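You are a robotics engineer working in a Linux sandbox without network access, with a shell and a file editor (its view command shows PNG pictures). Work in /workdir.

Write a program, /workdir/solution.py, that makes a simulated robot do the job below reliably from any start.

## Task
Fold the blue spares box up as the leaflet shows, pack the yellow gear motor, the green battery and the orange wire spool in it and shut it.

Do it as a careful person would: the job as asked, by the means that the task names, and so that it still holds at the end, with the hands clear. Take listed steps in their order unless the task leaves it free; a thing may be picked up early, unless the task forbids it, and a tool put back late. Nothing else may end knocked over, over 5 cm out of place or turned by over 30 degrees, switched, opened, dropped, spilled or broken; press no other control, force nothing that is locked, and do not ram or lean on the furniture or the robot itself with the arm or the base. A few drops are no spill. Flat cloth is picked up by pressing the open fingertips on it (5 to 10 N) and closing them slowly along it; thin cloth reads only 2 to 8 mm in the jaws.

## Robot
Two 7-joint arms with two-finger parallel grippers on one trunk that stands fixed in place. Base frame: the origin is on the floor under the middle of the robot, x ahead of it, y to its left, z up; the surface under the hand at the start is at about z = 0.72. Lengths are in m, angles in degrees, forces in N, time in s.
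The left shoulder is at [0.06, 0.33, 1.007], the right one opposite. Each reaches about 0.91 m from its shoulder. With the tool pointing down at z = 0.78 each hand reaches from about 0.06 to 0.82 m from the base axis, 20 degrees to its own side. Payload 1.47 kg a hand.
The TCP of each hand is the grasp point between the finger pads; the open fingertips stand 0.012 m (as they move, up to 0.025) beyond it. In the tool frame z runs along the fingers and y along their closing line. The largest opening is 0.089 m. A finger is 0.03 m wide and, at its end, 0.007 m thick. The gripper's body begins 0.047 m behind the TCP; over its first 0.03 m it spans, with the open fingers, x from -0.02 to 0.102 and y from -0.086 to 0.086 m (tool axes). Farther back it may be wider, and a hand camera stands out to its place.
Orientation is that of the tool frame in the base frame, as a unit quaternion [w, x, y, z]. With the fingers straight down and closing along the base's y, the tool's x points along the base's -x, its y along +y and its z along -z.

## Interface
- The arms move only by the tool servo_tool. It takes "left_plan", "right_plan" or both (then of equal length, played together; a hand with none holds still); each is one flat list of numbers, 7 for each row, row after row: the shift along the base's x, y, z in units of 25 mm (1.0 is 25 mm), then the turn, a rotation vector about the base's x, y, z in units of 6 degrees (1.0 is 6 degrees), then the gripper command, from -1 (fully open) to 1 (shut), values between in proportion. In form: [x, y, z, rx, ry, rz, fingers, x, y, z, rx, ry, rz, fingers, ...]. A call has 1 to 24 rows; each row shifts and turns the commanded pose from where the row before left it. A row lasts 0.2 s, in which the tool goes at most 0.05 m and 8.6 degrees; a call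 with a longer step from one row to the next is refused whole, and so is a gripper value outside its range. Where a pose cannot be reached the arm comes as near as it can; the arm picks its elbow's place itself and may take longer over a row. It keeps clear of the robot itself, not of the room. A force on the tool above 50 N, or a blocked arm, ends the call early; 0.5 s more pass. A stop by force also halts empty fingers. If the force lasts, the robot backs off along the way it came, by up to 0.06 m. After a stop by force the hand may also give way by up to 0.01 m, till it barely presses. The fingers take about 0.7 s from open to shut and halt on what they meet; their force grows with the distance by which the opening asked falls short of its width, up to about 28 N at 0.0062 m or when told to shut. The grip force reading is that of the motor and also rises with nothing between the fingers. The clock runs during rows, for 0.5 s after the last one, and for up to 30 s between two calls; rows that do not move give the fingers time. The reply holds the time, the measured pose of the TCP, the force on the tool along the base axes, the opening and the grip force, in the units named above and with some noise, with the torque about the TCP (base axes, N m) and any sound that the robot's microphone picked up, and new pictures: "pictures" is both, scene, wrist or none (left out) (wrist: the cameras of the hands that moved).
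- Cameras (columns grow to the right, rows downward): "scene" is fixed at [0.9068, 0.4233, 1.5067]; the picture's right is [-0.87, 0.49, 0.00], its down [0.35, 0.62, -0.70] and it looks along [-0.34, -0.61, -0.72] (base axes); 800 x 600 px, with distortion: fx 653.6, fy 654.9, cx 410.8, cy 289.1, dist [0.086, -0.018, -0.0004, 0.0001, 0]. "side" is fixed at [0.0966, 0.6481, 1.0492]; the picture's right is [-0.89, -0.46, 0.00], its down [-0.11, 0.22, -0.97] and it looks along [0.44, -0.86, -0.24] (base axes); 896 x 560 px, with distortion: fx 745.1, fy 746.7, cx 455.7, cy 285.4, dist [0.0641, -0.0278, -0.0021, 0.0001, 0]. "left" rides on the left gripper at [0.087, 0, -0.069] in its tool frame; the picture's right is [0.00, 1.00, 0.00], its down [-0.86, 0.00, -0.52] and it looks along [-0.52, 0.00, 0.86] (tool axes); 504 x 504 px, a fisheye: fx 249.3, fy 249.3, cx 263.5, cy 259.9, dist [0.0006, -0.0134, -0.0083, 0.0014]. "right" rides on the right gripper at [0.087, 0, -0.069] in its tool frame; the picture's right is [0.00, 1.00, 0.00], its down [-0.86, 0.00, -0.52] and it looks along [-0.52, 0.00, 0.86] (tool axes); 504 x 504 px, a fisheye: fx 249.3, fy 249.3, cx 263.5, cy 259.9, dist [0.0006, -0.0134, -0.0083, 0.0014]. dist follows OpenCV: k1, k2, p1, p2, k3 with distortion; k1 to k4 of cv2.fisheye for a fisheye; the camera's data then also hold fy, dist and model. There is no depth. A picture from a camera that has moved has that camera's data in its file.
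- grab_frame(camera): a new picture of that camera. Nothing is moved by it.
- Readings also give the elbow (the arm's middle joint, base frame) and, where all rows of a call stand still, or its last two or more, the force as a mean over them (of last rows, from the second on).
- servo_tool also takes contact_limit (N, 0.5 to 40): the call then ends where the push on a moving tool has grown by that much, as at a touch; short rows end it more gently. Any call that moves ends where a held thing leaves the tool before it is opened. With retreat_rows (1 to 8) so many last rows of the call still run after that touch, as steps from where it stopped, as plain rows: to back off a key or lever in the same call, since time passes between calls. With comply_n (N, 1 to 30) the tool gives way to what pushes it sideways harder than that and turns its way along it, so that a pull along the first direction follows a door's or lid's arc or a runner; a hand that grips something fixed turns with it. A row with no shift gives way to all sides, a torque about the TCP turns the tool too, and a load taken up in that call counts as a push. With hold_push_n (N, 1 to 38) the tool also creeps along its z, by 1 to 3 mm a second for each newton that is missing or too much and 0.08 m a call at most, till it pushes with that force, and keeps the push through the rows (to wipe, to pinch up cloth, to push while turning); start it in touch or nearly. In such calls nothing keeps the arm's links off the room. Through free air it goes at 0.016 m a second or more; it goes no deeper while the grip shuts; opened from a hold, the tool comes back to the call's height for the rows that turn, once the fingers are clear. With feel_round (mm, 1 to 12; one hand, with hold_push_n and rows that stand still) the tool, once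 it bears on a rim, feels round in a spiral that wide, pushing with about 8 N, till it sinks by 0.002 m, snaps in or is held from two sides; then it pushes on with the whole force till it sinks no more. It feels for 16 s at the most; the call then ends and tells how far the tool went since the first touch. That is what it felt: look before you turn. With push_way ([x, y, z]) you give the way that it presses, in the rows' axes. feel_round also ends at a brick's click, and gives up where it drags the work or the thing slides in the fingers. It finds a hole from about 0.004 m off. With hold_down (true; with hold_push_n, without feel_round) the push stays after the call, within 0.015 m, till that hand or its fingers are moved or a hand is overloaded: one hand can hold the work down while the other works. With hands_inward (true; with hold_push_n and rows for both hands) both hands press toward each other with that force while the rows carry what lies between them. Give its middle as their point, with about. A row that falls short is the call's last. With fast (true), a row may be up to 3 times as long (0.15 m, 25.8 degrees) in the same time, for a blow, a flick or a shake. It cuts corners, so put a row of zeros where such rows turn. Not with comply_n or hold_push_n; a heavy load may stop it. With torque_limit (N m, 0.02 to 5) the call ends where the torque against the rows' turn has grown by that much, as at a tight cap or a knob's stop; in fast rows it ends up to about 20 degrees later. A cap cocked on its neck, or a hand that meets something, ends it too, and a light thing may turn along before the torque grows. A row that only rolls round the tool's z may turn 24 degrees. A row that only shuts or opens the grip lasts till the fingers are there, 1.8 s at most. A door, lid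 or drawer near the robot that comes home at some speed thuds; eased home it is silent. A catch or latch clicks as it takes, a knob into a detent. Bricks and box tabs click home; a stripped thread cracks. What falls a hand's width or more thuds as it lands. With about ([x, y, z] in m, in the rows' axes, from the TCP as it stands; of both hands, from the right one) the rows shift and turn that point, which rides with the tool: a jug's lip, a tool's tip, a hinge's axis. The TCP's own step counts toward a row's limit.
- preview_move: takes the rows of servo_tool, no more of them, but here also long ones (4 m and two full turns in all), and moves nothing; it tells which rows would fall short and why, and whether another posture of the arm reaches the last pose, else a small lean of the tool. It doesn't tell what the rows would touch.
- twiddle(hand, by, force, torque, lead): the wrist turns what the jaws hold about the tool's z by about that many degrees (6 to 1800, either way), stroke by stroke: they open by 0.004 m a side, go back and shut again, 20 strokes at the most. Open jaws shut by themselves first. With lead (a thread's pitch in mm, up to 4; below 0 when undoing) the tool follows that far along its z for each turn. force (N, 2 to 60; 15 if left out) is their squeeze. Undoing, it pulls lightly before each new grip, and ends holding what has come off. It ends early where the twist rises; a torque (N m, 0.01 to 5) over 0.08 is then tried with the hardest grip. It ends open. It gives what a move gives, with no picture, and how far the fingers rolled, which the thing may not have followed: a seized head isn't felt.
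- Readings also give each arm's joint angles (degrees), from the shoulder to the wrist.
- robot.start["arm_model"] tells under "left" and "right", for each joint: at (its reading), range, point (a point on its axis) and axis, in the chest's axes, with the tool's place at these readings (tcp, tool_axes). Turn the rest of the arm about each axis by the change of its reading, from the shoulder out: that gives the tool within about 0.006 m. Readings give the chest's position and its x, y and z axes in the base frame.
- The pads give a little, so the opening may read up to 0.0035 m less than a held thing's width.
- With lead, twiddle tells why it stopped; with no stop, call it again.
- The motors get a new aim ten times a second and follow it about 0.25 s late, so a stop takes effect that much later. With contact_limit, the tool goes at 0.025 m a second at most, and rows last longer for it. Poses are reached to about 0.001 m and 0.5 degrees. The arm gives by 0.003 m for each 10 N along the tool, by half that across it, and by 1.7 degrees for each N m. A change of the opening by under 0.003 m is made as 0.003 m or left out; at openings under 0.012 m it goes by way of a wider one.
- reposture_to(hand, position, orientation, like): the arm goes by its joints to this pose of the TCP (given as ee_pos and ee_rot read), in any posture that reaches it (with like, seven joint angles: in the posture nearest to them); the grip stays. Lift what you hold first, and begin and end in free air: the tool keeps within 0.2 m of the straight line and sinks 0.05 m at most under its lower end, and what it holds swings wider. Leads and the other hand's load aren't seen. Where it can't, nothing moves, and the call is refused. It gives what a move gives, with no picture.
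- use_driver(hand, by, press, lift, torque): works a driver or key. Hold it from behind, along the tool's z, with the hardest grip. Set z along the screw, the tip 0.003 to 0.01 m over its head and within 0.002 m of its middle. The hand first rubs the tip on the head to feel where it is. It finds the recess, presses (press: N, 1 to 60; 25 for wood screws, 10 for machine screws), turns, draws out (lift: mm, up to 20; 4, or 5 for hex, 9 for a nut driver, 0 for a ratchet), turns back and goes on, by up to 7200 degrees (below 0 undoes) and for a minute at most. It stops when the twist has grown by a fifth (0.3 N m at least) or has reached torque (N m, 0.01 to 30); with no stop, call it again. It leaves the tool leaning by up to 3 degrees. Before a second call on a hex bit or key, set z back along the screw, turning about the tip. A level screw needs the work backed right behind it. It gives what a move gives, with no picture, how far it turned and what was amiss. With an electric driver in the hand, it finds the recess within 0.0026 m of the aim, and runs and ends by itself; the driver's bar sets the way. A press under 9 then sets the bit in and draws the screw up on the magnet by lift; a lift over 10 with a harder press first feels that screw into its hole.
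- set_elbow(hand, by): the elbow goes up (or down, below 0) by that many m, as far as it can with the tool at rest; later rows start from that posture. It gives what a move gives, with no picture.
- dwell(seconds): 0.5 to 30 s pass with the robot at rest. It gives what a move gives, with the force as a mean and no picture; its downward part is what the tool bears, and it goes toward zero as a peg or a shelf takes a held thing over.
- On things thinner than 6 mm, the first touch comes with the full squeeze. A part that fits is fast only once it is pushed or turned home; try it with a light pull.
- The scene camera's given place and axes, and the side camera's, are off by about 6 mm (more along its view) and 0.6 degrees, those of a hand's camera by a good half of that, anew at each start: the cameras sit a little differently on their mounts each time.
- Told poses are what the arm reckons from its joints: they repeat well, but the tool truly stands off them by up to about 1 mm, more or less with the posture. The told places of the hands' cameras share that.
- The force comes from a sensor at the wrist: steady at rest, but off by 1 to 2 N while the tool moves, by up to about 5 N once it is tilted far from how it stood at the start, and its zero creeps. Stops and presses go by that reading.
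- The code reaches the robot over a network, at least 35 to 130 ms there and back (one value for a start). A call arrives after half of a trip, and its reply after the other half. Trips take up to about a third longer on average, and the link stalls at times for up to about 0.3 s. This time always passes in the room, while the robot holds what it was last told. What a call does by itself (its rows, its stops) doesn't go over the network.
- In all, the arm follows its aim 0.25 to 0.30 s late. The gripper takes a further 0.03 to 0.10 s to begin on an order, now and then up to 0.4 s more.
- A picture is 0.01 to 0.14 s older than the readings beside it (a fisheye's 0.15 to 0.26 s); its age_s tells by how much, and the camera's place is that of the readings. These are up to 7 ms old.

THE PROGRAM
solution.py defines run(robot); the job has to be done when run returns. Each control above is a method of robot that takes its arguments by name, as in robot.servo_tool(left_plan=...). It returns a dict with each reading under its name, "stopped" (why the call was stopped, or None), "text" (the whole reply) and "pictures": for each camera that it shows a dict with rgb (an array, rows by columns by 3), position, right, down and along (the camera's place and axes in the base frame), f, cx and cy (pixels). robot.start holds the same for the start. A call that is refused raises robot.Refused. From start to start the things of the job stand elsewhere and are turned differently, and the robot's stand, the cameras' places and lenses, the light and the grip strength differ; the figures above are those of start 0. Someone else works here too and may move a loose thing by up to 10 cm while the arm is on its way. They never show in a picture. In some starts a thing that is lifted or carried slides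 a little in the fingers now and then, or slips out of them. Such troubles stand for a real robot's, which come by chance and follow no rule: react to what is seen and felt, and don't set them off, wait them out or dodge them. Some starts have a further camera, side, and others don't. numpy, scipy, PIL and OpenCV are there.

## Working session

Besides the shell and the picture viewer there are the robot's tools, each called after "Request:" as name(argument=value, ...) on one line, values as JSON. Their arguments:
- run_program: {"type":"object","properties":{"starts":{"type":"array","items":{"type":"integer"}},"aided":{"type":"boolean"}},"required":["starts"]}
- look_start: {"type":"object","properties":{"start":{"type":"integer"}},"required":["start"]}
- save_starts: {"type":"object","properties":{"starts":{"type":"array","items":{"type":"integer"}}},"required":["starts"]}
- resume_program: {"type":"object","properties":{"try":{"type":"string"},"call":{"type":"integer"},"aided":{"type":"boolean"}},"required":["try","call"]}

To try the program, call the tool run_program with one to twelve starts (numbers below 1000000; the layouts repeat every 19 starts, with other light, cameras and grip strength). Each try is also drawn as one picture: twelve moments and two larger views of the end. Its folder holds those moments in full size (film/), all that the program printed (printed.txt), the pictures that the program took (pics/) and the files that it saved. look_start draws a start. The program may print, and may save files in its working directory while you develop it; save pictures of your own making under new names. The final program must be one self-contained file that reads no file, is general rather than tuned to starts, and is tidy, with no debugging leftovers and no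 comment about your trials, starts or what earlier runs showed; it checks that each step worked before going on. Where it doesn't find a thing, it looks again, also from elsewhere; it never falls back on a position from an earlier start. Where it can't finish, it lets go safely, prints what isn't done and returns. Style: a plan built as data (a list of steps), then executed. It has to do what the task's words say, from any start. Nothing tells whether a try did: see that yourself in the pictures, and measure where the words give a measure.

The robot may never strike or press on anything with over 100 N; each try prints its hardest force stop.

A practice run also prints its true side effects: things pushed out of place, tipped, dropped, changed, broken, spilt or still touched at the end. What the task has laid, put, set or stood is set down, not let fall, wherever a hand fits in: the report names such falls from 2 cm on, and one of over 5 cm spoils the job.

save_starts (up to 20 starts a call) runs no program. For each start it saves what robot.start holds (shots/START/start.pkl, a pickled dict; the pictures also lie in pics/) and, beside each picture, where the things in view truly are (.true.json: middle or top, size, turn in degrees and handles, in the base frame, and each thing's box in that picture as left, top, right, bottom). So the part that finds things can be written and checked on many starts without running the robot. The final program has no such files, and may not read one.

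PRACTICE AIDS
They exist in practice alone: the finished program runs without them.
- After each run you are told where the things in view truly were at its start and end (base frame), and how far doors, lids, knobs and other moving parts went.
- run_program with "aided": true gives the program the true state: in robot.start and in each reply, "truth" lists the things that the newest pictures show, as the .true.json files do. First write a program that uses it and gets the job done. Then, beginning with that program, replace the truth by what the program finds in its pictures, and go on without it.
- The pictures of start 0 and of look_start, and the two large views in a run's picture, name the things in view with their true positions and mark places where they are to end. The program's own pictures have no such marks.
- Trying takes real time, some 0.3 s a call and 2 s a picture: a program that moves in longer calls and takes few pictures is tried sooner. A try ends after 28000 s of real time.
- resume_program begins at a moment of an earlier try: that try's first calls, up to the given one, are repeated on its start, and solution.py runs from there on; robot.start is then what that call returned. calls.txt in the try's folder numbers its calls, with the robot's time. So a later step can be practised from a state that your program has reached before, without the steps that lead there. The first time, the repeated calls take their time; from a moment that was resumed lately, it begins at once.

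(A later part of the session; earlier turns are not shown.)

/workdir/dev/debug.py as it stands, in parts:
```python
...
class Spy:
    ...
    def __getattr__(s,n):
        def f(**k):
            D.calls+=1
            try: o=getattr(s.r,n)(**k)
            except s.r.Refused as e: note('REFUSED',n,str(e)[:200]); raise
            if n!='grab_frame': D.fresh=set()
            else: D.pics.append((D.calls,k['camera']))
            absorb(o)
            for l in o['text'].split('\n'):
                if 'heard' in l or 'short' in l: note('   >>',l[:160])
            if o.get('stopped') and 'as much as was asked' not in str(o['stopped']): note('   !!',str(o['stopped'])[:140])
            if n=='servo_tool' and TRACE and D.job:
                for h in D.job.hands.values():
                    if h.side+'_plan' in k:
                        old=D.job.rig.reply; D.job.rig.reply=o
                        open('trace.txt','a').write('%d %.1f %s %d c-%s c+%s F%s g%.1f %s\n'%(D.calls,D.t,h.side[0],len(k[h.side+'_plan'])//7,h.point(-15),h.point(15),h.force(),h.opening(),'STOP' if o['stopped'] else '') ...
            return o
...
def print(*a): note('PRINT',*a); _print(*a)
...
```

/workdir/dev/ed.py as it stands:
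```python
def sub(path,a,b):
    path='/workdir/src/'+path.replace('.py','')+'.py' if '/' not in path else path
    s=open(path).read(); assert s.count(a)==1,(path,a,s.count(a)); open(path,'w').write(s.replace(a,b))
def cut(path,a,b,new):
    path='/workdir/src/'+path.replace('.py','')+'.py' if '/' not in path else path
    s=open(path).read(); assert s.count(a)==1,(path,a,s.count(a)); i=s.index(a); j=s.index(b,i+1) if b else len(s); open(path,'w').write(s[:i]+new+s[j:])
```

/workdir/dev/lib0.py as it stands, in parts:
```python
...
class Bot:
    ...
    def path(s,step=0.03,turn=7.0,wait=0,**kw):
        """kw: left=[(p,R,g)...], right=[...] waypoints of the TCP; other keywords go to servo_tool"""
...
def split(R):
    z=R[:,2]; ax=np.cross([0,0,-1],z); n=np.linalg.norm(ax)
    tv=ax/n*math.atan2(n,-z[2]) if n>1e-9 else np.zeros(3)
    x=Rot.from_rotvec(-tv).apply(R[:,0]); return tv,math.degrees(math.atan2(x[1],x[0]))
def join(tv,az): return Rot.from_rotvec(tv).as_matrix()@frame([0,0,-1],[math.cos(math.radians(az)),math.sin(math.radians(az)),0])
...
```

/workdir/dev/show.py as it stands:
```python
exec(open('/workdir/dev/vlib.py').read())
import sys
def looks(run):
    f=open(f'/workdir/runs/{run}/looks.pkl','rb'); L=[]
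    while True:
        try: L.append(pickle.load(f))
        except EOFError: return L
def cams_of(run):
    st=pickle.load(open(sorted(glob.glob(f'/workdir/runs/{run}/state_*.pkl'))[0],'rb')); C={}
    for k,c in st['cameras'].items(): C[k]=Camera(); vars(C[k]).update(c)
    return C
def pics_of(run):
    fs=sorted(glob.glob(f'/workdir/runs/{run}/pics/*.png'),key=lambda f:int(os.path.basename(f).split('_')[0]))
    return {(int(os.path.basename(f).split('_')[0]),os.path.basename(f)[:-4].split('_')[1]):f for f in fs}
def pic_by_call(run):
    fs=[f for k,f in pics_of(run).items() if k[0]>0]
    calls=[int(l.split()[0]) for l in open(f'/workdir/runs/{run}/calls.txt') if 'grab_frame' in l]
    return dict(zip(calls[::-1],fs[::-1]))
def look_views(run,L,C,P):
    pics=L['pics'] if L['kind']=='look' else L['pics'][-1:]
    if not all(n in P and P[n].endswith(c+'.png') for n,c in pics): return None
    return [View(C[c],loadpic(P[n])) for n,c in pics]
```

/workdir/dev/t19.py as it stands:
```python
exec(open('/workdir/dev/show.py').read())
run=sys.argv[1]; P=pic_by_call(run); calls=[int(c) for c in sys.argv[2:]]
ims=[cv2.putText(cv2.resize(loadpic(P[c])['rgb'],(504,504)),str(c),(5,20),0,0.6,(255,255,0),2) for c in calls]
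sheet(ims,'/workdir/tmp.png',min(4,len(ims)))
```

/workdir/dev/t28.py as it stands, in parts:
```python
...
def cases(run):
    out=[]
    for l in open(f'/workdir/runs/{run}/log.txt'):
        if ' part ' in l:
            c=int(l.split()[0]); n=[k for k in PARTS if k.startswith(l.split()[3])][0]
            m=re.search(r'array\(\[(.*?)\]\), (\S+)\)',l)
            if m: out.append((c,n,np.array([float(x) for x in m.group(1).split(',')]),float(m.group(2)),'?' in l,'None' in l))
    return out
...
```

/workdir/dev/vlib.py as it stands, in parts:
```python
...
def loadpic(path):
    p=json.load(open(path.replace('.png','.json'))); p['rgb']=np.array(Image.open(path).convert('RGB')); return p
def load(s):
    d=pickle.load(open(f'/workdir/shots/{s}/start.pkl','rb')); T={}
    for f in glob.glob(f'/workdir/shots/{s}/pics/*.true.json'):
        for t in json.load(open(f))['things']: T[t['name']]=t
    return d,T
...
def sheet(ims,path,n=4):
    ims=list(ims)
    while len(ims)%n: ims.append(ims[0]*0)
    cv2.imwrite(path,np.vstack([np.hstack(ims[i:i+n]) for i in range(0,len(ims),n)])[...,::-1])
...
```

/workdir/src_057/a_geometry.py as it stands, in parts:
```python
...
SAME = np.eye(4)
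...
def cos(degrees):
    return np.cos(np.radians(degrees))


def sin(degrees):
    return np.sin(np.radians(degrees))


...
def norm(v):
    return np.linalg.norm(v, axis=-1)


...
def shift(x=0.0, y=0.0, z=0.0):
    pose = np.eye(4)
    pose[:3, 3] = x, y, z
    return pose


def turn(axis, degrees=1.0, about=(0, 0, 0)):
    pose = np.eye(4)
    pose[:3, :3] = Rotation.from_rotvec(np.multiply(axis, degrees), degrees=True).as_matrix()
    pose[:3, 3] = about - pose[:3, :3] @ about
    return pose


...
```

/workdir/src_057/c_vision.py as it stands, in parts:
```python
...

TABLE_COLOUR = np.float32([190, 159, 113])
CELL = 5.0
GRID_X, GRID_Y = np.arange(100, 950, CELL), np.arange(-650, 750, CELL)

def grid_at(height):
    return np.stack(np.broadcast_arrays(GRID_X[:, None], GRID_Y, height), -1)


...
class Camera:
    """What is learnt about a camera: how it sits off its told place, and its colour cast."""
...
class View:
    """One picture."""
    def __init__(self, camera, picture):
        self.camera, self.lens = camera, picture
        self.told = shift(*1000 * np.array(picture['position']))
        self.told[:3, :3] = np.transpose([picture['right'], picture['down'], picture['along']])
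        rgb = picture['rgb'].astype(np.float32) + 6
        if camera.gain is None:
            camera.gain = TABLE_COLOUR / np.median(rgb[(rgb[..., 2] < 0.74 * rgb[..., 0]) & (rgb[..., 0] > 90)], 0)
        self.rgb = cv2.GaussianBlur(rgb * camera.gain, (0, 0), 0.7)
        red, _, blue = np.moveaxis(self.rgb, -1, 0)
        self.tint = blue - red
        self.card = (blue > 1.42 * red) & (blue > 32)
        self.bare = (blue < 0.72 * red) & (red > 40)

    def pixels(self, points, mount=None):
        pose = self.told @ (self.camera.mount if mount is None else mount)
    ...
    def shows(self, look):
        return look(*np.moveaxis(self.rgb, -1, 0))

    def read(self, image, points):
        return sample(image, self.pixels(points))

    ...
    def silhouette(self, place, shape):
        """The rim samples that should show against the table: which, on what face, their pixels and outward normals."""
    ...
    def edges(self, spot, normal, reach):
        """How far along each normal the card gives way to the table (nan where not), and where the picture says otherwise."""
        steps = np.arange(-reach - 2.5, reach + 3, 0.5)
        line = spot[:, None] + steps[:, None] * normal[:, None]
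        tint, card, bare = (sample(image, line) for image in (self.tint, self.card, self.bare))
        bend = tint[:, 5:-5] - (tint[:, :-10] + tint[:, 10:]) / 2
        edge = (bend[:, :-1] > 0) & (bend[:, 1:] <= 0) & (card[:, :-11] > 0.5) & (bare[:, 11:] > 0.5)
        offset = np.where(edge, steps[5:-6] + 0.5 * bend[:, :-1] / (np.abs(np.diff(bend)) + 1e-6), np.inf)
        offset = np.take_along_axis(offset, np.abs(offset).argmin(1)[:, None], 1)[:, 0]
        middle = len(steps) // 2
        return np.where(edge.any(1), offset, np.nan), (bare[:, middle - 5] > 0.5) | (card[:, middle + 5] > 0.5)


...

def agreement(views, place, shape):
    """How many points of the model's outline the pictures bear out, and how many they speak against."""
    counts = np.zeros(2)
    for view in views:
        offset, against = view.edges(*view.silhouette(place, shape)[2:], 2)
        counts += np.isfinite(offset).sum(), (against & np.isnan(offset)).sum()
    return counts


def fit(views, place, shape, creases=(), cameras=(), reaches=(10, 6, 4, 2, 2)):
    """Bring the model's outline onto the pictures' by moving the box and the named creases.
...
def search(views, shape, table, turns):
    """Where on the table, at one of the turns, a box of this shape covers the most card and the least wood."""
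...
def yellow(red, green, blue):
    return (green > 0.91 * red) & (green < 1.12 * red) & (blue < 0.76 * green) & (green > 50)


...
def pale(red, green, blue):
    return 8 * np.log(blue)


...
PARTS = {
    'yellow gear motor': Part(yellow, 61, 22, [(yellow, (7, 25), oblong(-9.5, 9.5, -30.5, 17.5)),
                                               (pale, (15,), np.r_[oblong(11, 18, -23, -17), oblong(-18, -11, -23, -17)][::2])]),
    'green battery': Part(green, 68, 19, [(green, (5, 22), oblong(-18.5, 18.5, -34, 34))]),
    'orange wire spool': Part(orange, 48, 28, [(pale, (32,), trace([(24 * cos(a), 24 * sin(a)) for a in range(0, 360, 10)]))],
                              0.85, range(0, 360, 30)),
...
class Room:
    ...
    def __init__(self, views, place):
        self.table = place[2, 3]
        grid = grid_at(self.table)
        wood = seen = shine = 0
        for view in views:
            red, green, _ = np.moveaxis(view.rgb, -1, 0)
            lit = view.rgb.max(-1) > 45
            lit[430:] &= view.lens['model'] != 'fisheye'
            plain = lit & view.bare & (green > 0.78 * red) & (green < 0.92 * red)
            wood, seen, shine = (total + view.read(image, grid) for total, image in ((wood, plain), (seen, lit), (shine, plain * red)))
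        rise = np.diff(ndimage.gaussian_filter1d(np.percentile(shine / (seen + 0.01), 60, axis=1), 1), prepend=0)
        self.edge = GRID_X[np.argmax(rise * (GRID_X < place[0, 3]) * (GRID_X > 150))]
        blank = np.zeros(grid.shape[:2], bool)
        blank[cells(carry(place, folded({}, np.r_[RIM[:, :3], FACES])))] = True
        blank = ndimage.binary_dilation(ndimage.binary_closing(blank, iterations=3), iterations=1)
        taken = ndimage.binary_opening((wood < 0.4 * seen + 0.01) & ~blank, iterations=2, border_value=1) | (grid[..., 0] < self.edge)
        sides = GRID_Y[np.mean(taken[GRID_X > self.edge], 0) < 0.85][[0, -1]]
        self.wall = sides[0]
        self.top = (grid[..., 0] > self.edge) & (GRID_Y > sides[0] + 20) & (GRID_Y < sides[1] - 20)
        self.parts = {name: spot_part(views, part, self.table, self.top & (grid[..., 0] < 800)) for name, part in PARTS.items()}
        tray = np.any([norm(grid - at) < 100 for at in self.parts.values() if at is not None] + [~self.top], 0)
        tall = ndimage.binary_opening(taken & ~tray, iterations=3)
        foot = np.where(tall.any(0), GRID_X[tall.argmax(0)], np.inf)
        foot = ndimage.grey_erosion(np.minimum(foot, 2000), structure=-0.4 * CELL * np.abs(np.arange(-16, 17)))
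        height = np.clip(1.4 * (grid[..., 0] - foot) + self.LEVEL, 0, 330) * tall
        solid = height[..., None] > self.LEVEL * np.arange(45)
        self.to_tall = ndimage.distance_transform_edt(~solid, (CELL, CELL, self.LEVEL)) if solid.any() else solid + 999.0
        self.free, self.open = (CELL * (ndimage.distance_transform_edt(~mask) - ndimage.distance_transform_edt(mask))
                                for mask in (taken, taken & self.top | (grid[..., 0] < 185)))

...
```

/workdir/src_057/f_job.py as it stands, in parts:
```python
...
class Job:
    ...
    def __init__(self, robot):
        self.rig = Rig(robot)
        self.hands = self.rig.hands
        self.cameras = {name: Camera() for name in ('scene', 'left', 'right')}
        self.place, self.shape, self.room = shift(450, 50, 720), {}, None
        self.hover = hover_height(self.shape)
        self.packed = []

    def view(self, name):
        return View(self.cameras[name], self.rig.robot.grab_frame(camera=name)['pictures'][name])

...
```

```bash
cd /workdir && sed -i "s/if ' part ' in l:/if '   part ' in l:/" dev/t28.py && time python3 dev/t28.py && time python3 dev/t28.py "
def pale(r,g,b): return 8*np.log(np.minimum(r,b))
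for p in PARTS.values(): p.marks=[(pale if l.__name__=='pale' else l,h,o) for l,h,o in p.marks]"
```

```text
('green ', 'high', 'box ') 12 contrast [0.64 0.66 0.66 0.66 0.67] 0.67 err [1.58 1.58 2.06] rival [0.29 0.29 0.31] margin [0.37 0.39 0.39] worst [('start30', 687), ('start21', 767)]
('green ', 'high', 'tray') 16 contrast [0.78 0.78 0.78 0.79 0.79] 0.79 err [1.58 1.8  1.8 ] rival [0.36 0.36 0.37] margin [0.42 0.42 0.43] worst [('start16', 718), ('start23', 720)]
('green ', 'low ', 'tray') 21 contrast [0.51 0.51 0.51 0.51 0.51] 0.51 err [3.04 3.54 3.61] rival [0.27 0.27 0.27] margin [0.24 0.24 0.24] worst [('_start6', 705), ('_start7', 714)]
('orange', 'high', 'box ') 10 contrast [1. 1. 1. 1. 1.] 1.0 err [3.81 4.12 4.3 ] rival [0.63 0.65 0.71] margin [0.29 0.35 0.37] worst [('_start9', 687), ('_start9', 716)]
('orange', 'high', 'tray') 30 contrast [1. 1. 1. 1. 1.] 1.0 err [2.69 2.69 3.  ] rival [0.74 0.75 0.77] margin [0.23 0.25 0.26] worst [('_start6', 728), ('_start6', 750)]
('orange', 'low ', 'box ') 4 contrast [1. 1. 1. 1.] 1.0 err [0.71 2.92 3.64] rival [0.57 0.7  0.73] margin [0.27 0.3  0.43] worst [('_start9', 690), ('_start9', 692)]
('orange', 'low ', 'tray') 45 contrast [0.23 0.43 0.45 0.51 0.57] 0.88 err [3.   3.54 4.12] rival [0.77 0.79 0.79] margin [-0.56 -0.25 -0.13] worst [('_start7', 763), ('start16', 774)]
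('yellow', 'high', 'box ') 12 contrast [0.76 0.76 0.76 0.76 0.76] 0.77 err [1.8  2.06 2.06] rival [0.4  0.4  0.42] margin [0.36 0.36 0.37] worst [('_start7', 705), ('start16', 698)]
('yellow', 'high', 'tray') 20 contrast [0.34 0.34 0.4  0.4  0.44] 0.73 err [3.04 3.04 3.16] rival [0.36 0.37 0.39] margin [0.07 0.07 0.11] worst [('start19', 686), ('start19', 746)]
('yellow', 'low ', 'tray') 25 contrast [0.19 0.2  0.22 0.22 0.34] 0.59 err [4.03 4.27 4.61] rival [0.34 0.36 0.37] margin [-0.01  0.    0.01] worst [('start19', 709), ('start19', 749)]
('green ', 'high', 'box ') 12 contrast [0.64 0.66 0.66 0.66 0.67] 0.67 err [1.58 1.58 2.06] rival [0.29 0.29 0.31] margin [0.37 0.39 0.39] worst [('start30', 687), ('start21', 767)]
('green ', 'high', 'tray') 16 contrast [0.78 0.78 0.78 0.79 0.79] 0.79 err [1.58 1.8  1.8 ] rival [0.36 0.36 0.37] margin [0.42 0.42 0.43] worst [('start16', 718), ('start23', 720)]
('green ', 'low ', 'tray') 21 contrast [0.51 0.51 0.51 0.51 0.51] 0.51 err [3.04 3.54 3.61] rival [0.27 0.27 0.27] margin [0.24 0.24 0.24] worst [('_start6', 705), ('_start7', 714)]
('orange', 'high', 'box ') 10 contrast [1. 1. 1. 1. 1.] 1.0 err [3.81 4.12 4.12] rival [0.72 0.72 0.83] margin [0.17 0.28 0.28] worst [('_start9', 687), ('_start9', 716)]
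('orange', 'high', 'tray') 30 contrast [1. 1. 1. 1. 1.] 1.0 err [2.69 2.69 3.  ] rival [0.73 0.75 0.76] margin [0.24 0.25 0.27] worst [('_start6', 728), ('_start6', 750)]
('orange', 'low ', 'box ') 4 contrast [1. 1. 1. 1.] 1.0 err [0.71 2.92 3.64] rival [0.57 0.71 0.73] margin [0.27 0.29 0.43] worst [('_start9', 690), ('_start9', 692)]
('orange', 'low ', 'tray') 45 contrast [0.23 0.43 0.46 0.52 0.57] 0.88 err [3.04 3.54 4.12] rival [0.75 0.78 0.84] margin [-0.61 -0.24 -0.13] worst [('_start7', 763), ('start16', 774)]
('yellow', 'high', 'box ') 12 contrast [0.75 0.76 0.76 0.76 0.76] 0.76 err [2.06 2.06 2.24] rival [0.4  0.4  0.41] margin [0.35 0.36 0.36] worst [('start16', 698), ('_start7', 705)]
('yellow', 'high', 'tray') 20 contrast [0.34 0.34 0.4  0.4  0.44] 0.73 err [3.04 3.04 3.16] rival [0.36 0.37 0.39] margin [0.07 0.07 0.11] worst [('start19', 686), ('start19', 746)]
('yellow', 'low ', 'tray') 25 contrast [0.19 0.2  0.22 0.22 0.34] 0.59 err [4.03 4.27 4.61] rival [0.34 0.36 0.37] margin [-0.01  0.    0.01] worst [('start19', 709), ('start19', 749)]
real	1m51.201s
user	3m25.103s
sys	0m4.138s

real	1m56.257s
user	3m34.800s
sys	0m3.951s
```

```bash
cd /workdir && cat > dev/t29.py <<'E'
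exec(open('/workdir/dev/t28.py').read().split("exec(sys.argv")[0])
ims=[];ms=[]
for run,c in (('057_start19',686),('057_start19',689),('057_start19',746),('055_start7',763),('055_start16',774),('057_start26',792),('057_start23',695-3)):
    C=cams_of(run); P=pic_by_call(run); c,n,t,yaw,_,_=[x for x in cases(run) if x[0]==c][0]
    k=max(x for x in P if x<=c); v=View(C[P[k][:-4].split('_')[-1]],loadpic(P[k])); part=PARTS[n]
    near=np.r_[t[:2],720.]; g=near+np.stack(np.broadcast_arrays(np.arange(280)/2.5,np.arange(280)[:,None]/2.5,0),-1)-(56,56,0)
    im=np.uint8(np.clip(v.read(v.rgb,g+part.marks[0][1][-1]*Z),0,255)).copy()
    look,hs,rim=part.marks[0]; m=np.min([v.read(v.shows(look),g+h*Z) for h in hs],0); m=(m-m.min())/(m.max()-m.min())
    m=np.uint8(np.dstack([m]*3)*255).copy()
    for _,_,rim in part.marks:
        for p in rim[:,:2]@turn(Z,yaw-90*(n[0]=='g'))[:2,:2].T: cv2.circle(im,tuple(np.int32((p+56)*2.5)),1,(255,0,0),-1); cv2.circle(m,tuple(np.int32((p+56)*2.5)),1,(255,0,0),-1)
    ims.append(im); ms.append(m); print(run,c,v.read(v.rgb,(near+part.marks[0][1][-1]*Z)[None,None]),v.camera.gain,v.told[:3,3]-near)
sheet(ims+ms,'/workdir/tmp.png',7)
E
python3 dev/t29.py
```

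```text
057_start19 686 [[[271.55 250.05 141.49]]] [1.04 1.01 0.91] [ -0.5 -10.6 309.1]
057_start19 689 [[[210.89 186.46  75.86]]] [1.04 1.01 0.91] [ 81.9  27.3 178. ]
057_start19 746 [[[272.35 254.72 142.  ]]] [1.04 1.01 0.91] [ -0.8   4.2 308.5]
055_start7 763 [[[97.46 94.01 80.46]]] [1.01 1.03 1.05] [-76.9 -38.1 143.3]
055_start16 774 [[[92.55 85.46 72.92]]] [0.88 0.91 0.91] [ 84.5  -1.7 143.9]
057_start26 792 [[[115.84 111.69  98.  ]]] [0.94 0.92 0.88] [-86.6 -22.3 178.9]
057_start23 692 [[[159.93 150.04 120.24]]] [1.1  1.1  1.01] [ 84.7  -1.3 178.5]
```

View /workdir/tmp.png

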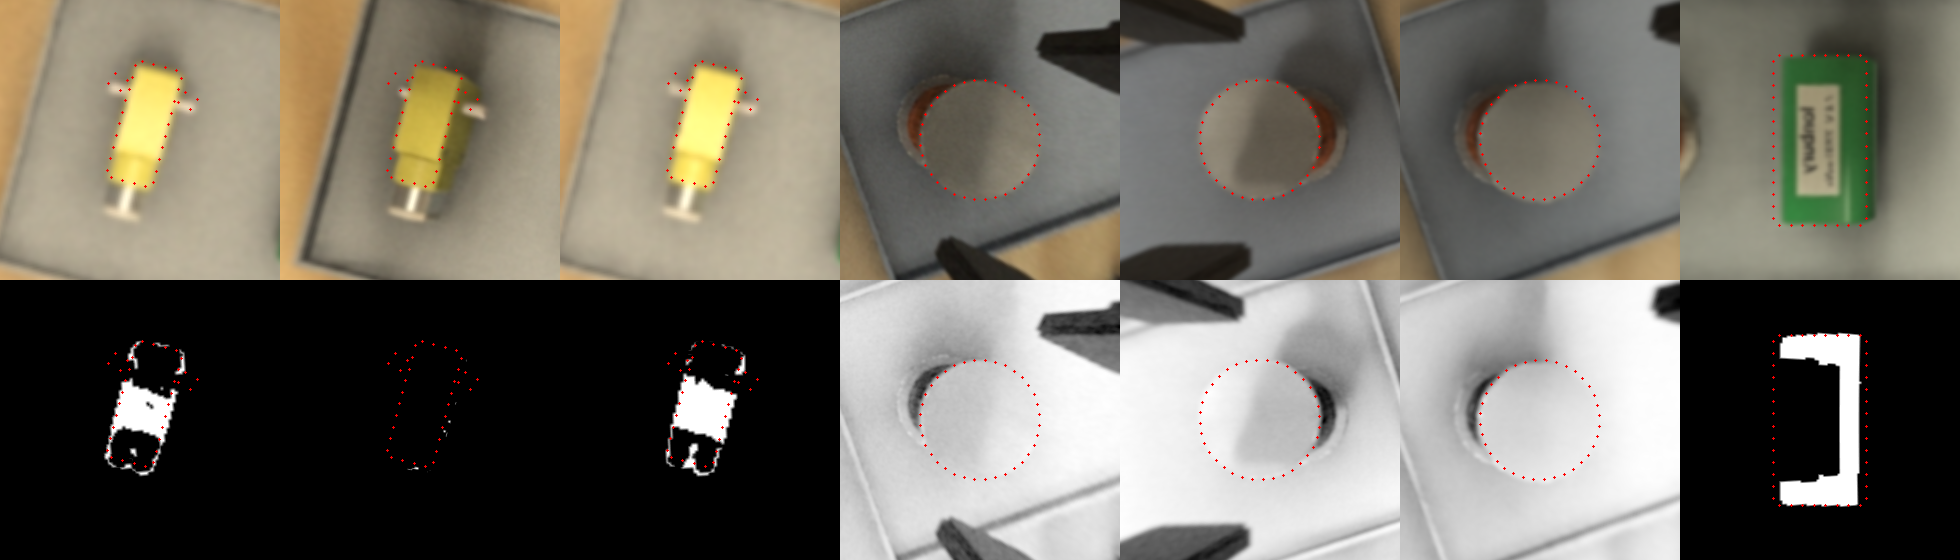

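```bash
cd /workdir && cat > dev/t30.py <<'E'
exec(open('/workdir/dev/show.py').read())
for run in ('057_start19','057_start23','057_start26','055_start16'):
    C=cams_of(run); P=pic_by_call(run); out={}
    for c in list(P)[::-1][::3]:
        cam=P[c][:-4].split('_')[-1]
        if cam!='right': continue
        v=View(C[cam],loadpic(P[c])); g=grid_at(720.)[40:130,70:200]; rgb=v.read(v.rgb,g).reshape(-1,3); px=v.pixels(g).reshape(-1,2)
        ok=(rgb[:,2]<0.74*rgb[:,0])&(rgb[:,0]>90)&(px[:,1]<390); m=np.median(rgb[ok],0)
        out[c]='%d:%d/%.2f/%.2f'%(c,m[0],m[1]/m[0],m[2]/m[0])
    print(run,' '.join(list(out.values())[::2]))
import re
for r in sorted(glob.glob('/workdir/runs/05[57]_*')):
    s=int(r.split('start')[1]); T=load(s)[1]; L=open(r+'/log.txt').read()
    m=re.search(r'survey \[(.*?)\]',L); p=np.array(m.group(1).split(),float); d=[norm(p[:2]-np.array(T['blue spares box']['centre'][:2])*1000)]
    for n in PARTS:
        m=re.search(r'part %s.*array\(\[(.*?)\]\)'%n[:6].strip(),L)
        if m and n in T: d.append(norm(np.array(m.group(1).split(','),float)[:2]-np.array(T[n]['centre'][:2])*1000))
    print(s,np.round(d).astype(int),end='; ')
E
python3 dev/t30.py
```

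```text
057_start19 37:246/0.78/0.48 200:229/0.78/0.50 278:234/0.78/0.50 420:214/0.78/0.48 496:225/0.77/0.46 608:249/0.78/0.49 689:234/0.79/0.50 706:241/0.79/0.51 739:206/0.79/0.49 756:239/0.79/0.50
057_start23 37:226/0.83/0.53 216:207/0.83/0.54 372:215/0.83/0.53 447:217/0.82/0.52 583:213/0.83/0.53 685:203/0.83/0.53 710:221/0.83/0.53 744:211/0.83/0.53 778:203/0.83/0.52 803:216/0.83/0.53
057_start26 35:248/0.84/0.58 212:246/0.84/0.59 282:237/0.84/0.59 424:221/0.84/0.59 511:245/0.84/0.59 658:241/0.84/0.59 751:242/0.84/0.60
055_start16 37:213/0.84/0.55 108:225/0.84/0.56 192:213/0.84/0.56 272:235/0.84/0.57 457:232/0.84/0.57 669:221/0.85/0.57 714:211/0.84/0.57
1 [2]; 10 [3]; 13 [2]; 14 [2 0 0 0]; 15 [3]; 16 [3 0 0 0]; 17 [3]; 3 [3]; 4 [3]; 6 [2 0 0 0]; 7 [2 0 0 0]; 9 [2 0 0 0]; 19 [0 0]; 20 [2 0 0 0]; 21 [0 0 0 0]; 22 [1 0 0 1]; 23 [1 0 0]; 24 [2]; 25 [0 0 0 0]; 26 [1 0 0 0]; 27 [0]; 28 [1 0 0 0]; 29 [1]; 30 [1 0 0 0]; 
```

```bash
cd /workdir && python3 - <<'E'
exec(open('/workdir/dev/ed.py').read())
sub('c_vision',"""            camera.gain = TABLE_COLOUR / np.median(rgb[(rgb[..., 2] < 0.74 * rgb[..., 0]) & (rgb[..., 0] > 90)], 0)
""","""            ahead = self.read(rgb, grid_at(TABLE_HEIGHT)[55:110, 80:200])
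            camera.gain = TABLE_COLOUR / np.median(ahead[(ahead[..., 2] < 0.74 * ahead[..., 0]) & (ahead[..., 0] > 90)], 0)
""")
sub('c_vision',"TABLE_COLOUR = np.float32([190, 159, 113])\n","TABLE_COLOUR = np.float32([190, 159, 113])\nTABLE_HEIGHT = 720.0\n")
sub('f_job',"shift(450, 50, 720)","shift(450, 50, TABLE_HEIGHT)")
E
cat > dev/t31.py <<'E'
exec(open('/workdir/dev/show.py').read())
# gain-independent colours: table (new patch), tray, motor, flange
for r in sorted(glob.glob('/workdir/runs/057_*')):
    run=os.path.basename(r); old=cams_of(run); P=pic_by_call(run); C={k:Camera() for k in old}; o=[]
    for c in sorted(P)[:3]:
        cam=P[c][:-4].split('_')[-1]; View(C[cam],loadpic(P[c])); g=old[cam].gain/C[cam].gain; o.append('%s %s'%(cam[0],g))
    print(run,*o)
E
python3 dev/t31.py
```

```text
057_start19 s [1.2  1.14 1.08] l [1.14 1.1  1.  ] r [1.37 1.29 1.16]
057_start20 s [1.14 1.14 1.18] l [1.06 1.06 1.06] r [1.11 1.12 1.16]
057_start21 s [1.01 1.01 1.01] l [1.19 1.2  1.2 ] r [1.09 1.1  1.12]
057_start22 s [1.11 1.13 1.11] l [1.1  1.12 1.11] r [1.07 1.08 1.1 ]
057_start23 s [1.06 1.06 1.05] l [1.18 1.17 1.16] r [1.32 1.32 1.21]
057_start24 s [1.12 1.06 1.  ] l [1.04 1.06 1.02] r [1.39 1.34 1.23]
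057_start25 s [1.04 1.05 1.07] l [1.2  1.2  1.17] r [1.1  1.11 1.14]
057_start26 s [1.04 1.05 1.06] l [1.09 1.1  1.11] r [1.26 1.27 1.26]
057_start27 s [1.   1.   0.98] l [1.09 1.1  1.1 ] r [1.14 1.14 1.15]
057_start28 s [1.04 1.05 1.03] l [1.11 1.12 1.12] r [1.19 1.19 1.19]
057_start29 s [1.27 1.19 1.08] l [1.11 1.11 1.08] r [1.42 1.37 1.24]
057_start30 s [1.07 1.08 1.08] l [1.04 1.05 1.06] r [1.05 1.06 1.09]
```

```bash
cd /workdir && python3 - <<'E'
exec(open('/workdir/dev/ed.py').read())
sub('c_vision',"[190, 159, 113]","[215, 180, 127]")
sub('c_vision',"""    return (green > 0.91 * red) & (green < 1.12 * red) & (blue < 0.76 * green) & (green > 50)
""","""    return (np.log(green / blue) - 2 * np.abs(np.log(green / red)) > 0.2) & (green > 50)
""")
sub('c_vision',"    return 8 * np.log(blue)\n","    return 8 * np.log(np.minimum(red, 1.25 * blue))\n")
s=open('/workdir/dev/show.py').read()
s=s.replace("    return C\n","""    P=pic_by_call(run)
    for c in sorted(P)[:3]:
        cam=C[P[c][:-4].split('_')[-1]]; cam.gain=None; m=cam.mount; cam.mount=SAME; View(cam,loadpic(P[c])); cam.mount=m
    return C
""")
open('/workdir/dev/show.py','w').write(s)
E
time python3 dev/t28.py
```

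```text
('green ', 'high', 'box ') 12 contrast [0.65 0.65 0.66 0.67 0.67] 0.67 err [1.58 1.8  2.06] rival [0.29 0.29 0.31] margin [0.38 0.38 0.39] worst [('_start6', 724), ('start30', 687)]
('green ', 'high', 'tray') 16 contrast [0.78 0.78 0.78 0.79 0.79] 0.79 err [1.58 1.8  1.8 ] rival [0.36 0.36 0.37] margin [0.42 0.42 0.43] worst [('start16', 718), ('start23', 720)]
('green ', 'low ', 'tray') 21 contrast [0.51 0.51 0.51 0.51 0.51] 0.51 err [3.04 3.54 3.61] rival [0.27 0.27 0.27] margin [0.24 0.24 0.24] worst [('_start6', 705), ('_start7', 714)]
('orange', 'high', 'box ') 10 contrast [1. 1. 1. 1. 1.] 1.0 err [3.64 3.91 4.47] rival [0.73 0.79 0.82] margin [0.18 0.21 0.27] worst [('_start9', 687), ('_start9', 716)]
('orange', 'high', 'tray') 30 contrast [1. 1. 1. 1. 1.] 1.0 err [3.16 3.16 3.54] rival [0.73 0.75 0.77] margin [0.23 0.25 0.27] worst [('_start6', 728), ('_start6', 750)]
('orange', 'low ', 'box ') 4 contrast [1. 1. 1. 1.] 1.0 err [0.71 2.24 3.64] rival [0.58 0.71 0.73] margin [0.27 0.29 0.42] worst [('_start9', 690), ('_start9', 692)]
('orange', 'low ', 'tray') 45 contrast [0.68 0.71 0.79 0.81 0.84] 1.0 err [3.   3.   3.64] rival [0.78 0.81 0.84] margin [-0.03 -0.02  0.1 ] worst [('_start6', 733), ('start14', 813)]
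('yellow', 'high', 'box ') 12 contrast [0.7  0.71 0.71 0.72 0.72] 0.72 err [1.58 2.06 2.06] rival [0.38 0.38 0.39] margin [0.33 0.34 0.34] worst [('start16', 698), ('start14', 753)]
('yellow', 'high', 'tray') 20 contrast [0.39 0.48 0.67 0.69 0.71] 0.73 err [1.8  2.06 2.92] rival [0.37 0.37 0.39] margin [0.17 0.17 0.36] worst [('start21', 719), ('start21', 741)]
('yellow', 'low ', 'tray') 25 contrast [0.51 0.59 0.6  0.61 0.63] 0.7 err [1.5  2.06 2.06] rival [0.36 0.36 0.36] margin [0.24 0.27 0.31] worst [('start21', 722), ('start16', 678)]
real	1m51.971s
user	3m31.075s
sys	0m3.273s
```

```bash
cd /workdir && awk '$1>=690 && $1<=830' runs/057_start21/log.txt | cut -c1-170; awk '($1>=697 && $1<=706) || ($1>=722 && $1<=735)|| ($1>=770 && $1<=782)' runs/057_start21/trace.txt | cut -c1-140; python3 dev/t19.py 057_start21 719 741 771 774 795 820 2>&1 | tail -1;  awk '$1>=690 && /grab/ {printf "%s ",$1}' runs/057_start21/calls.txt
```

```text
 691  1171   look [578.6 107.6 719.9  26.6] err[ 1.2  1.1 -0.1  0.3] [395   2] RS 88/90? RFE 90/90? RBE 90/96? LS 89/90 LFE 90/90 LBE 96/96 FW 90/89 WT 85/84 IW 95/95 BW 
 691  1171 STEP pack the yellow gear motor
 691  1171   crew right   merit [1.] None  hold F 
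 695  1178   part yellow [ 619.4 -109.3 -169.5] (array([ 619., -111.,  735.]), -169.0) 
 698  1182   part yellow [ 618.9 -110.3 -165. ] (array([ 619., -111.,  735.]), -169.0) 
 703  1192    !! stopped in row 9 (right hand): the held thing left the tool; the commanded pose is now the measured one
 712  1201   look [578.6 107.7 719.9  26.6] err[ 1.3  1.1 -0.1  0.3] [416  12] RS 88/90? RFE 90/90? RBE 90/96? LS 89/90 LFE 90/90 LBE 96/96 FW 90/89 WT 85/84 IW 95/95 BW 
 715  1205   part yellow [ 586.1  -29.3 -150.5] (array([588., -25., 738.]), -168.0) 
 715  1205 PRINT pack the yellow gear motor: the right arm was stopped: stopped in row 9 (right hand): the held thing left the tool; the commanded pose is now the measure
 715  1205   crew left   merit [1.] None  hold F 
 719  1210   part yellow [ 586.6  -26.3 -161.5] (array([588., -25., 738.]), -168.0) 
 722  1214   part yellow [ 586.1  -25.3 -162. ] (array([588., -25., 738.]), -168.0) 
 728  1226   over left [94 17] [ 29  24  -2 113   1  42  52]
 738  1241   look [578.5 107.8 719.9  26.5] err[ 1.   1.4 -0.1  0.1] [405  15] RS 88/90? RFE 90/90? RBE 90/96? LS 89/90 LFE 90/90 LBE 96/96 FW 90/89 WT 85/84 IW 95/95 BW 
 741  1244   part yellow [ 537.    86.8 -156.5] (array([536.,  87., 737.]), -140.0) 
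 741  1244 STEP pack the green battery
 741  1244   crew left   merit [1.] None  hold F 
 745  1249   part green  [ 533.2 -126.6 -168.5] (array([ 534., -125.,  733.]), 101.0) 
 748  1254   part green  [ 530.7 -127.1 -168.5] (array([ 534., -125.,  733.]), 101.0) 
 754  1265   over left [82  9] [24 34 -6 96  4 49 43]
 764  1279   look [578.5 107.7 719.9  26.5] err[ 1.2  1.2 -0.1  0.3] [401  11] RS 88/90? RFE 90/90? RBE 90/91? LS 89/90 LFE 90/90 LBE 96/96 FW 90/89 WT 85/84 IW 95/95 BW 
 767  1282   part green  [ 623.5  132.2 -153.5] (array([625., 133., 732.]), 116.0) 
 767  1282 STEP pack the orange wire spool
 767  1282   crew left   merit [1.] None  hold F 
 771  1287   part orange [ 446.7 -143.5   -7. ] (array([ 448., -142.,  738.]), 101.0) 
 774  1292   part orange [ 448.2 -141.5  -16.5] (array([ 448., -142.,  738.]), 101.0) 
 785  1308   look [578.7 107.4 719.9  26.5] err[ 1.3  0.8 -0.1  0.3] [401  11] RS 88/90? RFE 90/90? RBE 90/91? LS 89/90 LFE 90/90 LBE 96/96 FW 90/89 WT 85/84 IW 95/95 BW 
 788  1311   part orange None (array([ 497., -109.,  738.]), 102.0) 
 791  1316   part orange None (array([ 497., -109.,  738.]), 102.0) 
 791  1316 PRINT pack the orange wire spool: the fingers did not shut on the orange wire spool
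 791  1316   crew left flip  merit [1.] None  hold F 
 795  1322   part orange [ 495.2 -110.5    0.5] (array([ 497., -109.,  738.]), 102.0) 
 798  1328   part orange [ 495.7 -109.5  -22. ] (array([ 497., -109.,  738.]), 102.0) 
 804  1340   over left [72 36] [  23   29    0  105    0   45 -130]
 814  1355   look [578.7 107.6 719.9  26.5] err[ 1.1  1.1 -0.1  0. ] [397  16] RS 88/90? RFE 90/90? RBE 90/91? LS 89/90 LFE 90/90 LBE 96/96 FW 90/89 WT 85/84 IW 95/95 BW 
 817  1358   part orange [576.2 108.6  -0.5] (array([580., 110., 737.]), 97.0) 
 817  1358 STEP shut the lid
 817  1358   crew left   merit [0.5] None  hold F 
 820  1363   over right [158   9] [23 49  0 54 30 79 80]
697 1181.8 r 5 c-[ 604.  -112.5  804.6] c+[ 633.5 -107.   804.6] F[ 0.7  0.1 -0.5] g76.2 
699 1183.9 r 3 c-[ 604.2 -114.7  759.4] c+[ 633.2 -106.9  759.4] F[ 0.3 -0.1 -0.4] g76.2 
700 1186.2 r 9 c-[ 604.3 -114.6  723.8] c+[ 633.3 -106.8  723.8] F[ 0.5 -0.1 -0. ] g76.2 
701 1188.0 r 5 c-[ 604.2 -114.8  724.4] c+[ 633.2 -107.1  724.4] F[ 0.4 -0.1  0.1] g62.4 
702 1189.6 r 5 c-[ 604.  -115.   782.2] c+[ 633.  -107.3  782.2] F[ 0.3 -0.2 -0.7] g62.4 
703 1191.8 r 15 c-[552.6   6.6 782.5] c+[580.7  17.  782.5] F[ 0.5  0.2 -0.3] g0.0 STOP
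705 1194.9 r 3 c-[552.5   6.6 782.5] c+[580.7  16.9 782.5] F[ 0.3 -0.1 -0.2] g69.1 
706 1196.7 r 6 c-[552.2   6.9 907.1] c+[580.4  17.3 907.1] F[ 0.3  0.1 -0.1] g69.1 
723 1216.6 l 3 c-[571.6 -30.1 759.2] c+[600.1 -20.8 759.2] F[0.2 0.4 0.5] g76.5 
724 1219.0 l 9 c-[571.5 -29.8 724. ] c+[600.  -20.6 724. ] F[0.2 0.2 0.5] g76.5 
725 1220.7 l 5 c-[571.6 -29.8 724.4] c+[600.1 -20.6 724.4] F[0.2 0.1 0.5] g62.4 
726 1222.3 l 5 c-[571.2 -29.3 782.3] c+[599.7 -20.1 782.3] F[ 0.1  0.3 -0.2] g62.4 
727 1225.8 l 15 c-[520.6  80.5 782.5] c+[547.5  93.9 782.5] F[0.1 0.3 0. ] g62.4 
729 1226.9 l 2 c-[520.8  80.2 777.2] c+[547.7  93.6 777.2] F[0.1 0.3 0.1] g62.4 
730 1231.4 l 22 c-[521.   79.9 727. ] c+[547.8  93.3 727. ] F[0.1 0.4 0.3] g62.4 STOP
731 1233.2 l 3 c-[521.   79.7 726.9] c+[547.8  93.1 726.9] F[0.1 0.4 0.6] g69.1 
732 1235.3 l 8 c-[520.8  80.3 908.4] c+[547.7  93.7 908.4] F[-0.   0.5  0.2] g69.1 
770 1286.7 l 1 c-[380.2 -45.5 935. ] c+[399.7 -68.3 934.8] F[-0.   0.4  0.5] g76.5 
773 1291.9 l 5 c-[ 433.3 -148.7  803.4] c+[ 461.  -137.2  803.6] F[0.3 0.  0. ] g62.4 
775 1294.0 l 3 c-[ 434.9 -146.3  758.8] c+[ 462.6 -134.7  759. ] F[0.2 0.3 0.4] g62.4 
776 1296.3 l 9 c-[ 435.1 -146.9  723.6] c+[ 462.8 -135.3  723.8] F[0.2 0.2 0.5] g62.4 
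777 1298.5 l 5 c-[ 435.  -146.7  723.9] c+[ 462.7 -135.1  724.1] F[ 0.1 -0.1  0.9] g0.0 
778 1300.1 l 3 c-[ 435.  -146.5  723.7] c+[ 462.7 -134.9  723.9] F[0.1 0.3 0.7] g55.7 
779 1302.2 l 8 c-[ 434.9 -146.4  907.3] c+[ 462.6 -134.8  907.5] F[0.2 0.2 0.4] g55.7 
690 691 695 698 710 711 712 715 719 722 728 736 737 738 741 745 748 754 762 763 764 767 771 774 783 784 785 788 791 795 798 804 812 813 814 817 820 852 853 854 
```

```bash
cd /workdir && cat > dev/t32.py <<'E'
exec(open('/workdir/dev/show.py').read())
from multiprocessing import Pool
FAIL={'057_start23':[698,729,760,791],'057_start24':[404,413,422],'057_start26':[767,818],'057_start29':[559,567],'057_start30':[700,731]}
def job(run):
    cv2.setNumThreads(1); C=cams_of(run); P=pic_by_call(run); LL=looks(run); out=[]; rng=np.random.default_rng(1)
    cs=[(l['pics'][-1][0],l) for l in LL if l['kind']=='over']+[(c,[l for l in LL if l['call']<c][-1]) for c in FAIL.get(run,[]) if c in P]
    for c,L in cs:
        v=View(C[P[c][:-4].split('_')[-1]],loadpic(P[c])); r=[]
        for d in (0,15,40):
            a=rng.uniform(0,360); place=shift(d*cos(a),d*sin(a))@L['place']
            pl,sh=fit([v],place,L['shape'],list(L['shape']),reaches=(8,5,3,2))
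            r+=[*agreement([v],pl,sh),*agreement([v],pl,sh,8),norm(pl[:2,3]-place[:2,3])]
        out.append([int(run.split('start')[1]),c]+r)
    return out
if __name__=='__main__':
    with Pool(2) as p: R=np.array(sum(p.map(job,[os.path.basename(r) for r in sorted(glob.glob('/workdir/runs/057_*'))]),[]))
    np.save('/tmp/R.npy',R)
E
python3 - <<'E'
exec(open('/workdir/dev/ed.py').read())
sub('c_vision',"""        middle = len(steps) // 2
        return np.where(edge.any(1), offset, np.nan), (bare[:, middle - 5] > 0.5) | (card[:, middle + 5] > 0.5)
""","""        ends = len(steps) // 2 - 4
        return np.where(edge.any(1), offset, np.nan), (bare[:, :ends] > 0.5).all(1) | (card[:, -ends:] > 0.5).all(1)
""")
sub('c_vision',"def agreement(views, place, shape):","def agreement(views, place, shape, reach=2):")
sub('c_vision',"view.edges(*view.silhouette(place, shape)[2:], 2)","view.edges(*view.silhouette(place, shape)[2:], reach)")
sub('c_vision',"""        self.bare = (blue < 0.72 * red) & (red > 40)
""","""        self.bare = (blue < 0.72 * red) & (red > 40)
        self.bare[OWN_HAND:] &= picture['model'] != 'fisheye'
""")
sub('c_vision',"CELL = 5.0\n","OWN_HAND = 400    # the row of a hand camera's picture from which the gripper fills it\nCELL = 5.0\n")
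sub('c_vision',"lit[430:]","lit[OWN_HAND:]")
E
time python3 dev/t32.py; python3 - <<'E'
import numpy as np
np.set_printoptions(suppress=True,linewidth=200,precision=1)
R=np.load('/tmp/R.npy'); print(len(R))
for k,name in ((0,'reach2'),(2,'reach8')):
    for j,d in enumerate((0,15,40)):
        b,g,m=R[:,2+5*j+k],R[:,3+5*j+k],R[:,6+5*j]; print(name,d,'alarm',np.mean(g>0.3*b+15).round(3),'or moved>6',np.mean((g>0.3*b+15)|(m>6)).round(3),'score',np.percentile(g-0.3*b,[0,5,50,95,99,100]),'moved',np.percentile(m,[50,95,99,100]))
print(R[np.argsort(-(R[:,5]-0.3*R[:,4]))[:6],:7])
E
```

```text
multiprocessing.pool.RemoteTraceback: 
"""
Traceback (most recent call last):
  File "/workdir/dev/t32.py", line 8, in job
    v=View(C[P[c][:-4].split('_')[-1]],loadpic(P[c])); r=[]
             ~^^^
KeyError: 770
"""

The above exception was the direct cause of the following exception:

Traceback (most recent call last):
  File "/workdir/dev/t32.py", line 16, in <module>
    with Pool(2) as p: R=np.array(sum(p.map(job,[os.path.basename(r) for r in sorted(glob.glob('/workdir/runs/057_*'))]),[]))
                                      ~~~~~^^^^^^^^^^^^^^^^^^^^^^^^^^^^^^^^^^^^^^^^^^^^^^^^^^^^^^^^^^^^^^^^^^^^^^^^^^^^^
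KeyError: 770

real	0m22.312s
user	0m40.606s
sys	0m0.219s
Traceback (most recent call last):
  File "<stdin>", line 3, in <module>
FileNotFoundError: [Errno 2] No such file or directory: '/tmp/R.npy'
```

```bash
cd /workdir && for s in 19 20 21 22 23 26 30; do echo $s $(ls runs/057_start$s/pics/*.png | wc -l) $(grep -c grab runs/057_start$s/calls.txt) $(tail -1 runs/057_start$s/calls.txt) $(tail -1 runs/057_start$s/log.txt) $(grep -c REFUSED runs/057_start$s/log.txt); done; df -h /workdir | tail -1; du -sh runs
```

```text
19 130 126 762 1327.8 s grab_frame 762 1328 END real 2574 0
20 139 135 860 1489.7 s grab_frame 862 1490 END real 2841 2
21 140 136 854 1438.5 s grab_frame 854 1438 END real 2748 0
22 123 119 784 1389.6 s grab_frame 784 1389 END real 2568 0
23 133 129 809 1397.4 s grab_frame 809 1397 END real 2570 0
26 150 146 856 1437.4 s grab_frame 856 1437 END real 2600 0
30 139 135 843 1459.4 s grab_frame 843 1459 END real 2642 0
/dev/vda        252G  4.2G   78G   6% /
2.3G	runs
```

```bash
cd /workdir && sed -i "s/except s.r.Refused as e: note('REFUSED'/except s.r.Refused as e: D.calls-=1; note('REFUSED'/" dev/debug.py && sed -i "s/    for c,L in cs:/    for c,L in cs:\n        if c not in P or (run=='057_start20' and c>746): continue/" dev/t32.py && time python3 dev/t32.py; cat > dev/t33.py <<'E'
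import numpy as np
np.set_printoptions(suppress=True,linewidth=200,precision=1)
R=np.load('/tmp/R.npy'); print(len(R))
for k,name in ((0,'reach2'),(2,'reach8')):
    for j,d in enumerate((0,15,40)):
        b,g,m=R[:,2+5*j+k],R[:,3+5*j+k],R[:,6+5*j]; print(name,d,'alarm',np.mean(g>0.3*b+15).round(3),'or moved>6',np.mean((g>0.3*b+15)|(m>6)).round(3),'score',np.percentile(g-0.3*b,[0,5,50,95,99,100]),'moved',np.percentile(m,[50,95,99,100]))
print(R[np.argsort(-(R[:,5]-0.3*R[:,4]))[:6],:7]); print(R[np.argsort(-R[:,6])[:6],:7])
E
python3 dev/t33.py
```

```text
265
reach2 0 alarm 0.011 or moved>6 0.045 score [-81.6 -71.1 -44.4  -9.2  14.8  28.6] moved [ 1.5  5.3  7.1 10.6]
reach2 15 alarm 0.109 or moved>6 1.0 score [-81.9 -71.  -43.   63.8 122.6 200.6] moved [14.7 16.9 20.6 29.9]
reach2 40 alarm 0.932 or moved>6 1.0 score [-68.9 -13.6 135.8 198.9 221.3 235.7] moved [12.9 39.8 52.4 61.8]
reach8 0 alarm 0.0 or moved>6 0.034 score [-83.4 -74.2 -49.9 -18.9 -12.6  -6.3] moved [ 1.5  5.3  7.1 10.6]
reach8 15 alarm 0.053 or moved>6 0.996 score [-93.2 -75.9 -50.1  28.3 115.6 130.1] moved [14.7 16.9 20.6 29.9]
reach8 40 alarm 0.887 or moved>6 1.0 score [-82.  -50.3  98.9 175.2 189.6 203.6] moved [12.9 39.8 52.4 61.8]
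[[ 30.  793.   37.   13.   41.    6.    0.6]
 [ 30.  700.   38.   40.   47.    2.    1.3]
 [ 21.  728.   89.   15.   91.   15.    2.8]
 [ 30.  731.   34.   27.   69.    8.    4.8]
 [ 22.  733.   36.    2.   43.    0.    1.5]
 [ 26.  767.   48.   28.   86.   12.    2.8]]
[[ 23.  635.  130.   25.  152.    7.   10.6]
 [ 19.  658.  142.   10.  163.    7.    8.3]
 [ 22.  643.  153.   21.  184.    8.    7.1]
 [ 26.  676.  147.   15.  167.    7.    7.1]
 [ 28.  618.  139.   16.  162.    6.    6.8]
 [ 21.  667.  142.   11.  160.    7.    6.7]]
real	0m21.992s
user	0m39.953s
sys	0m0.181s
```

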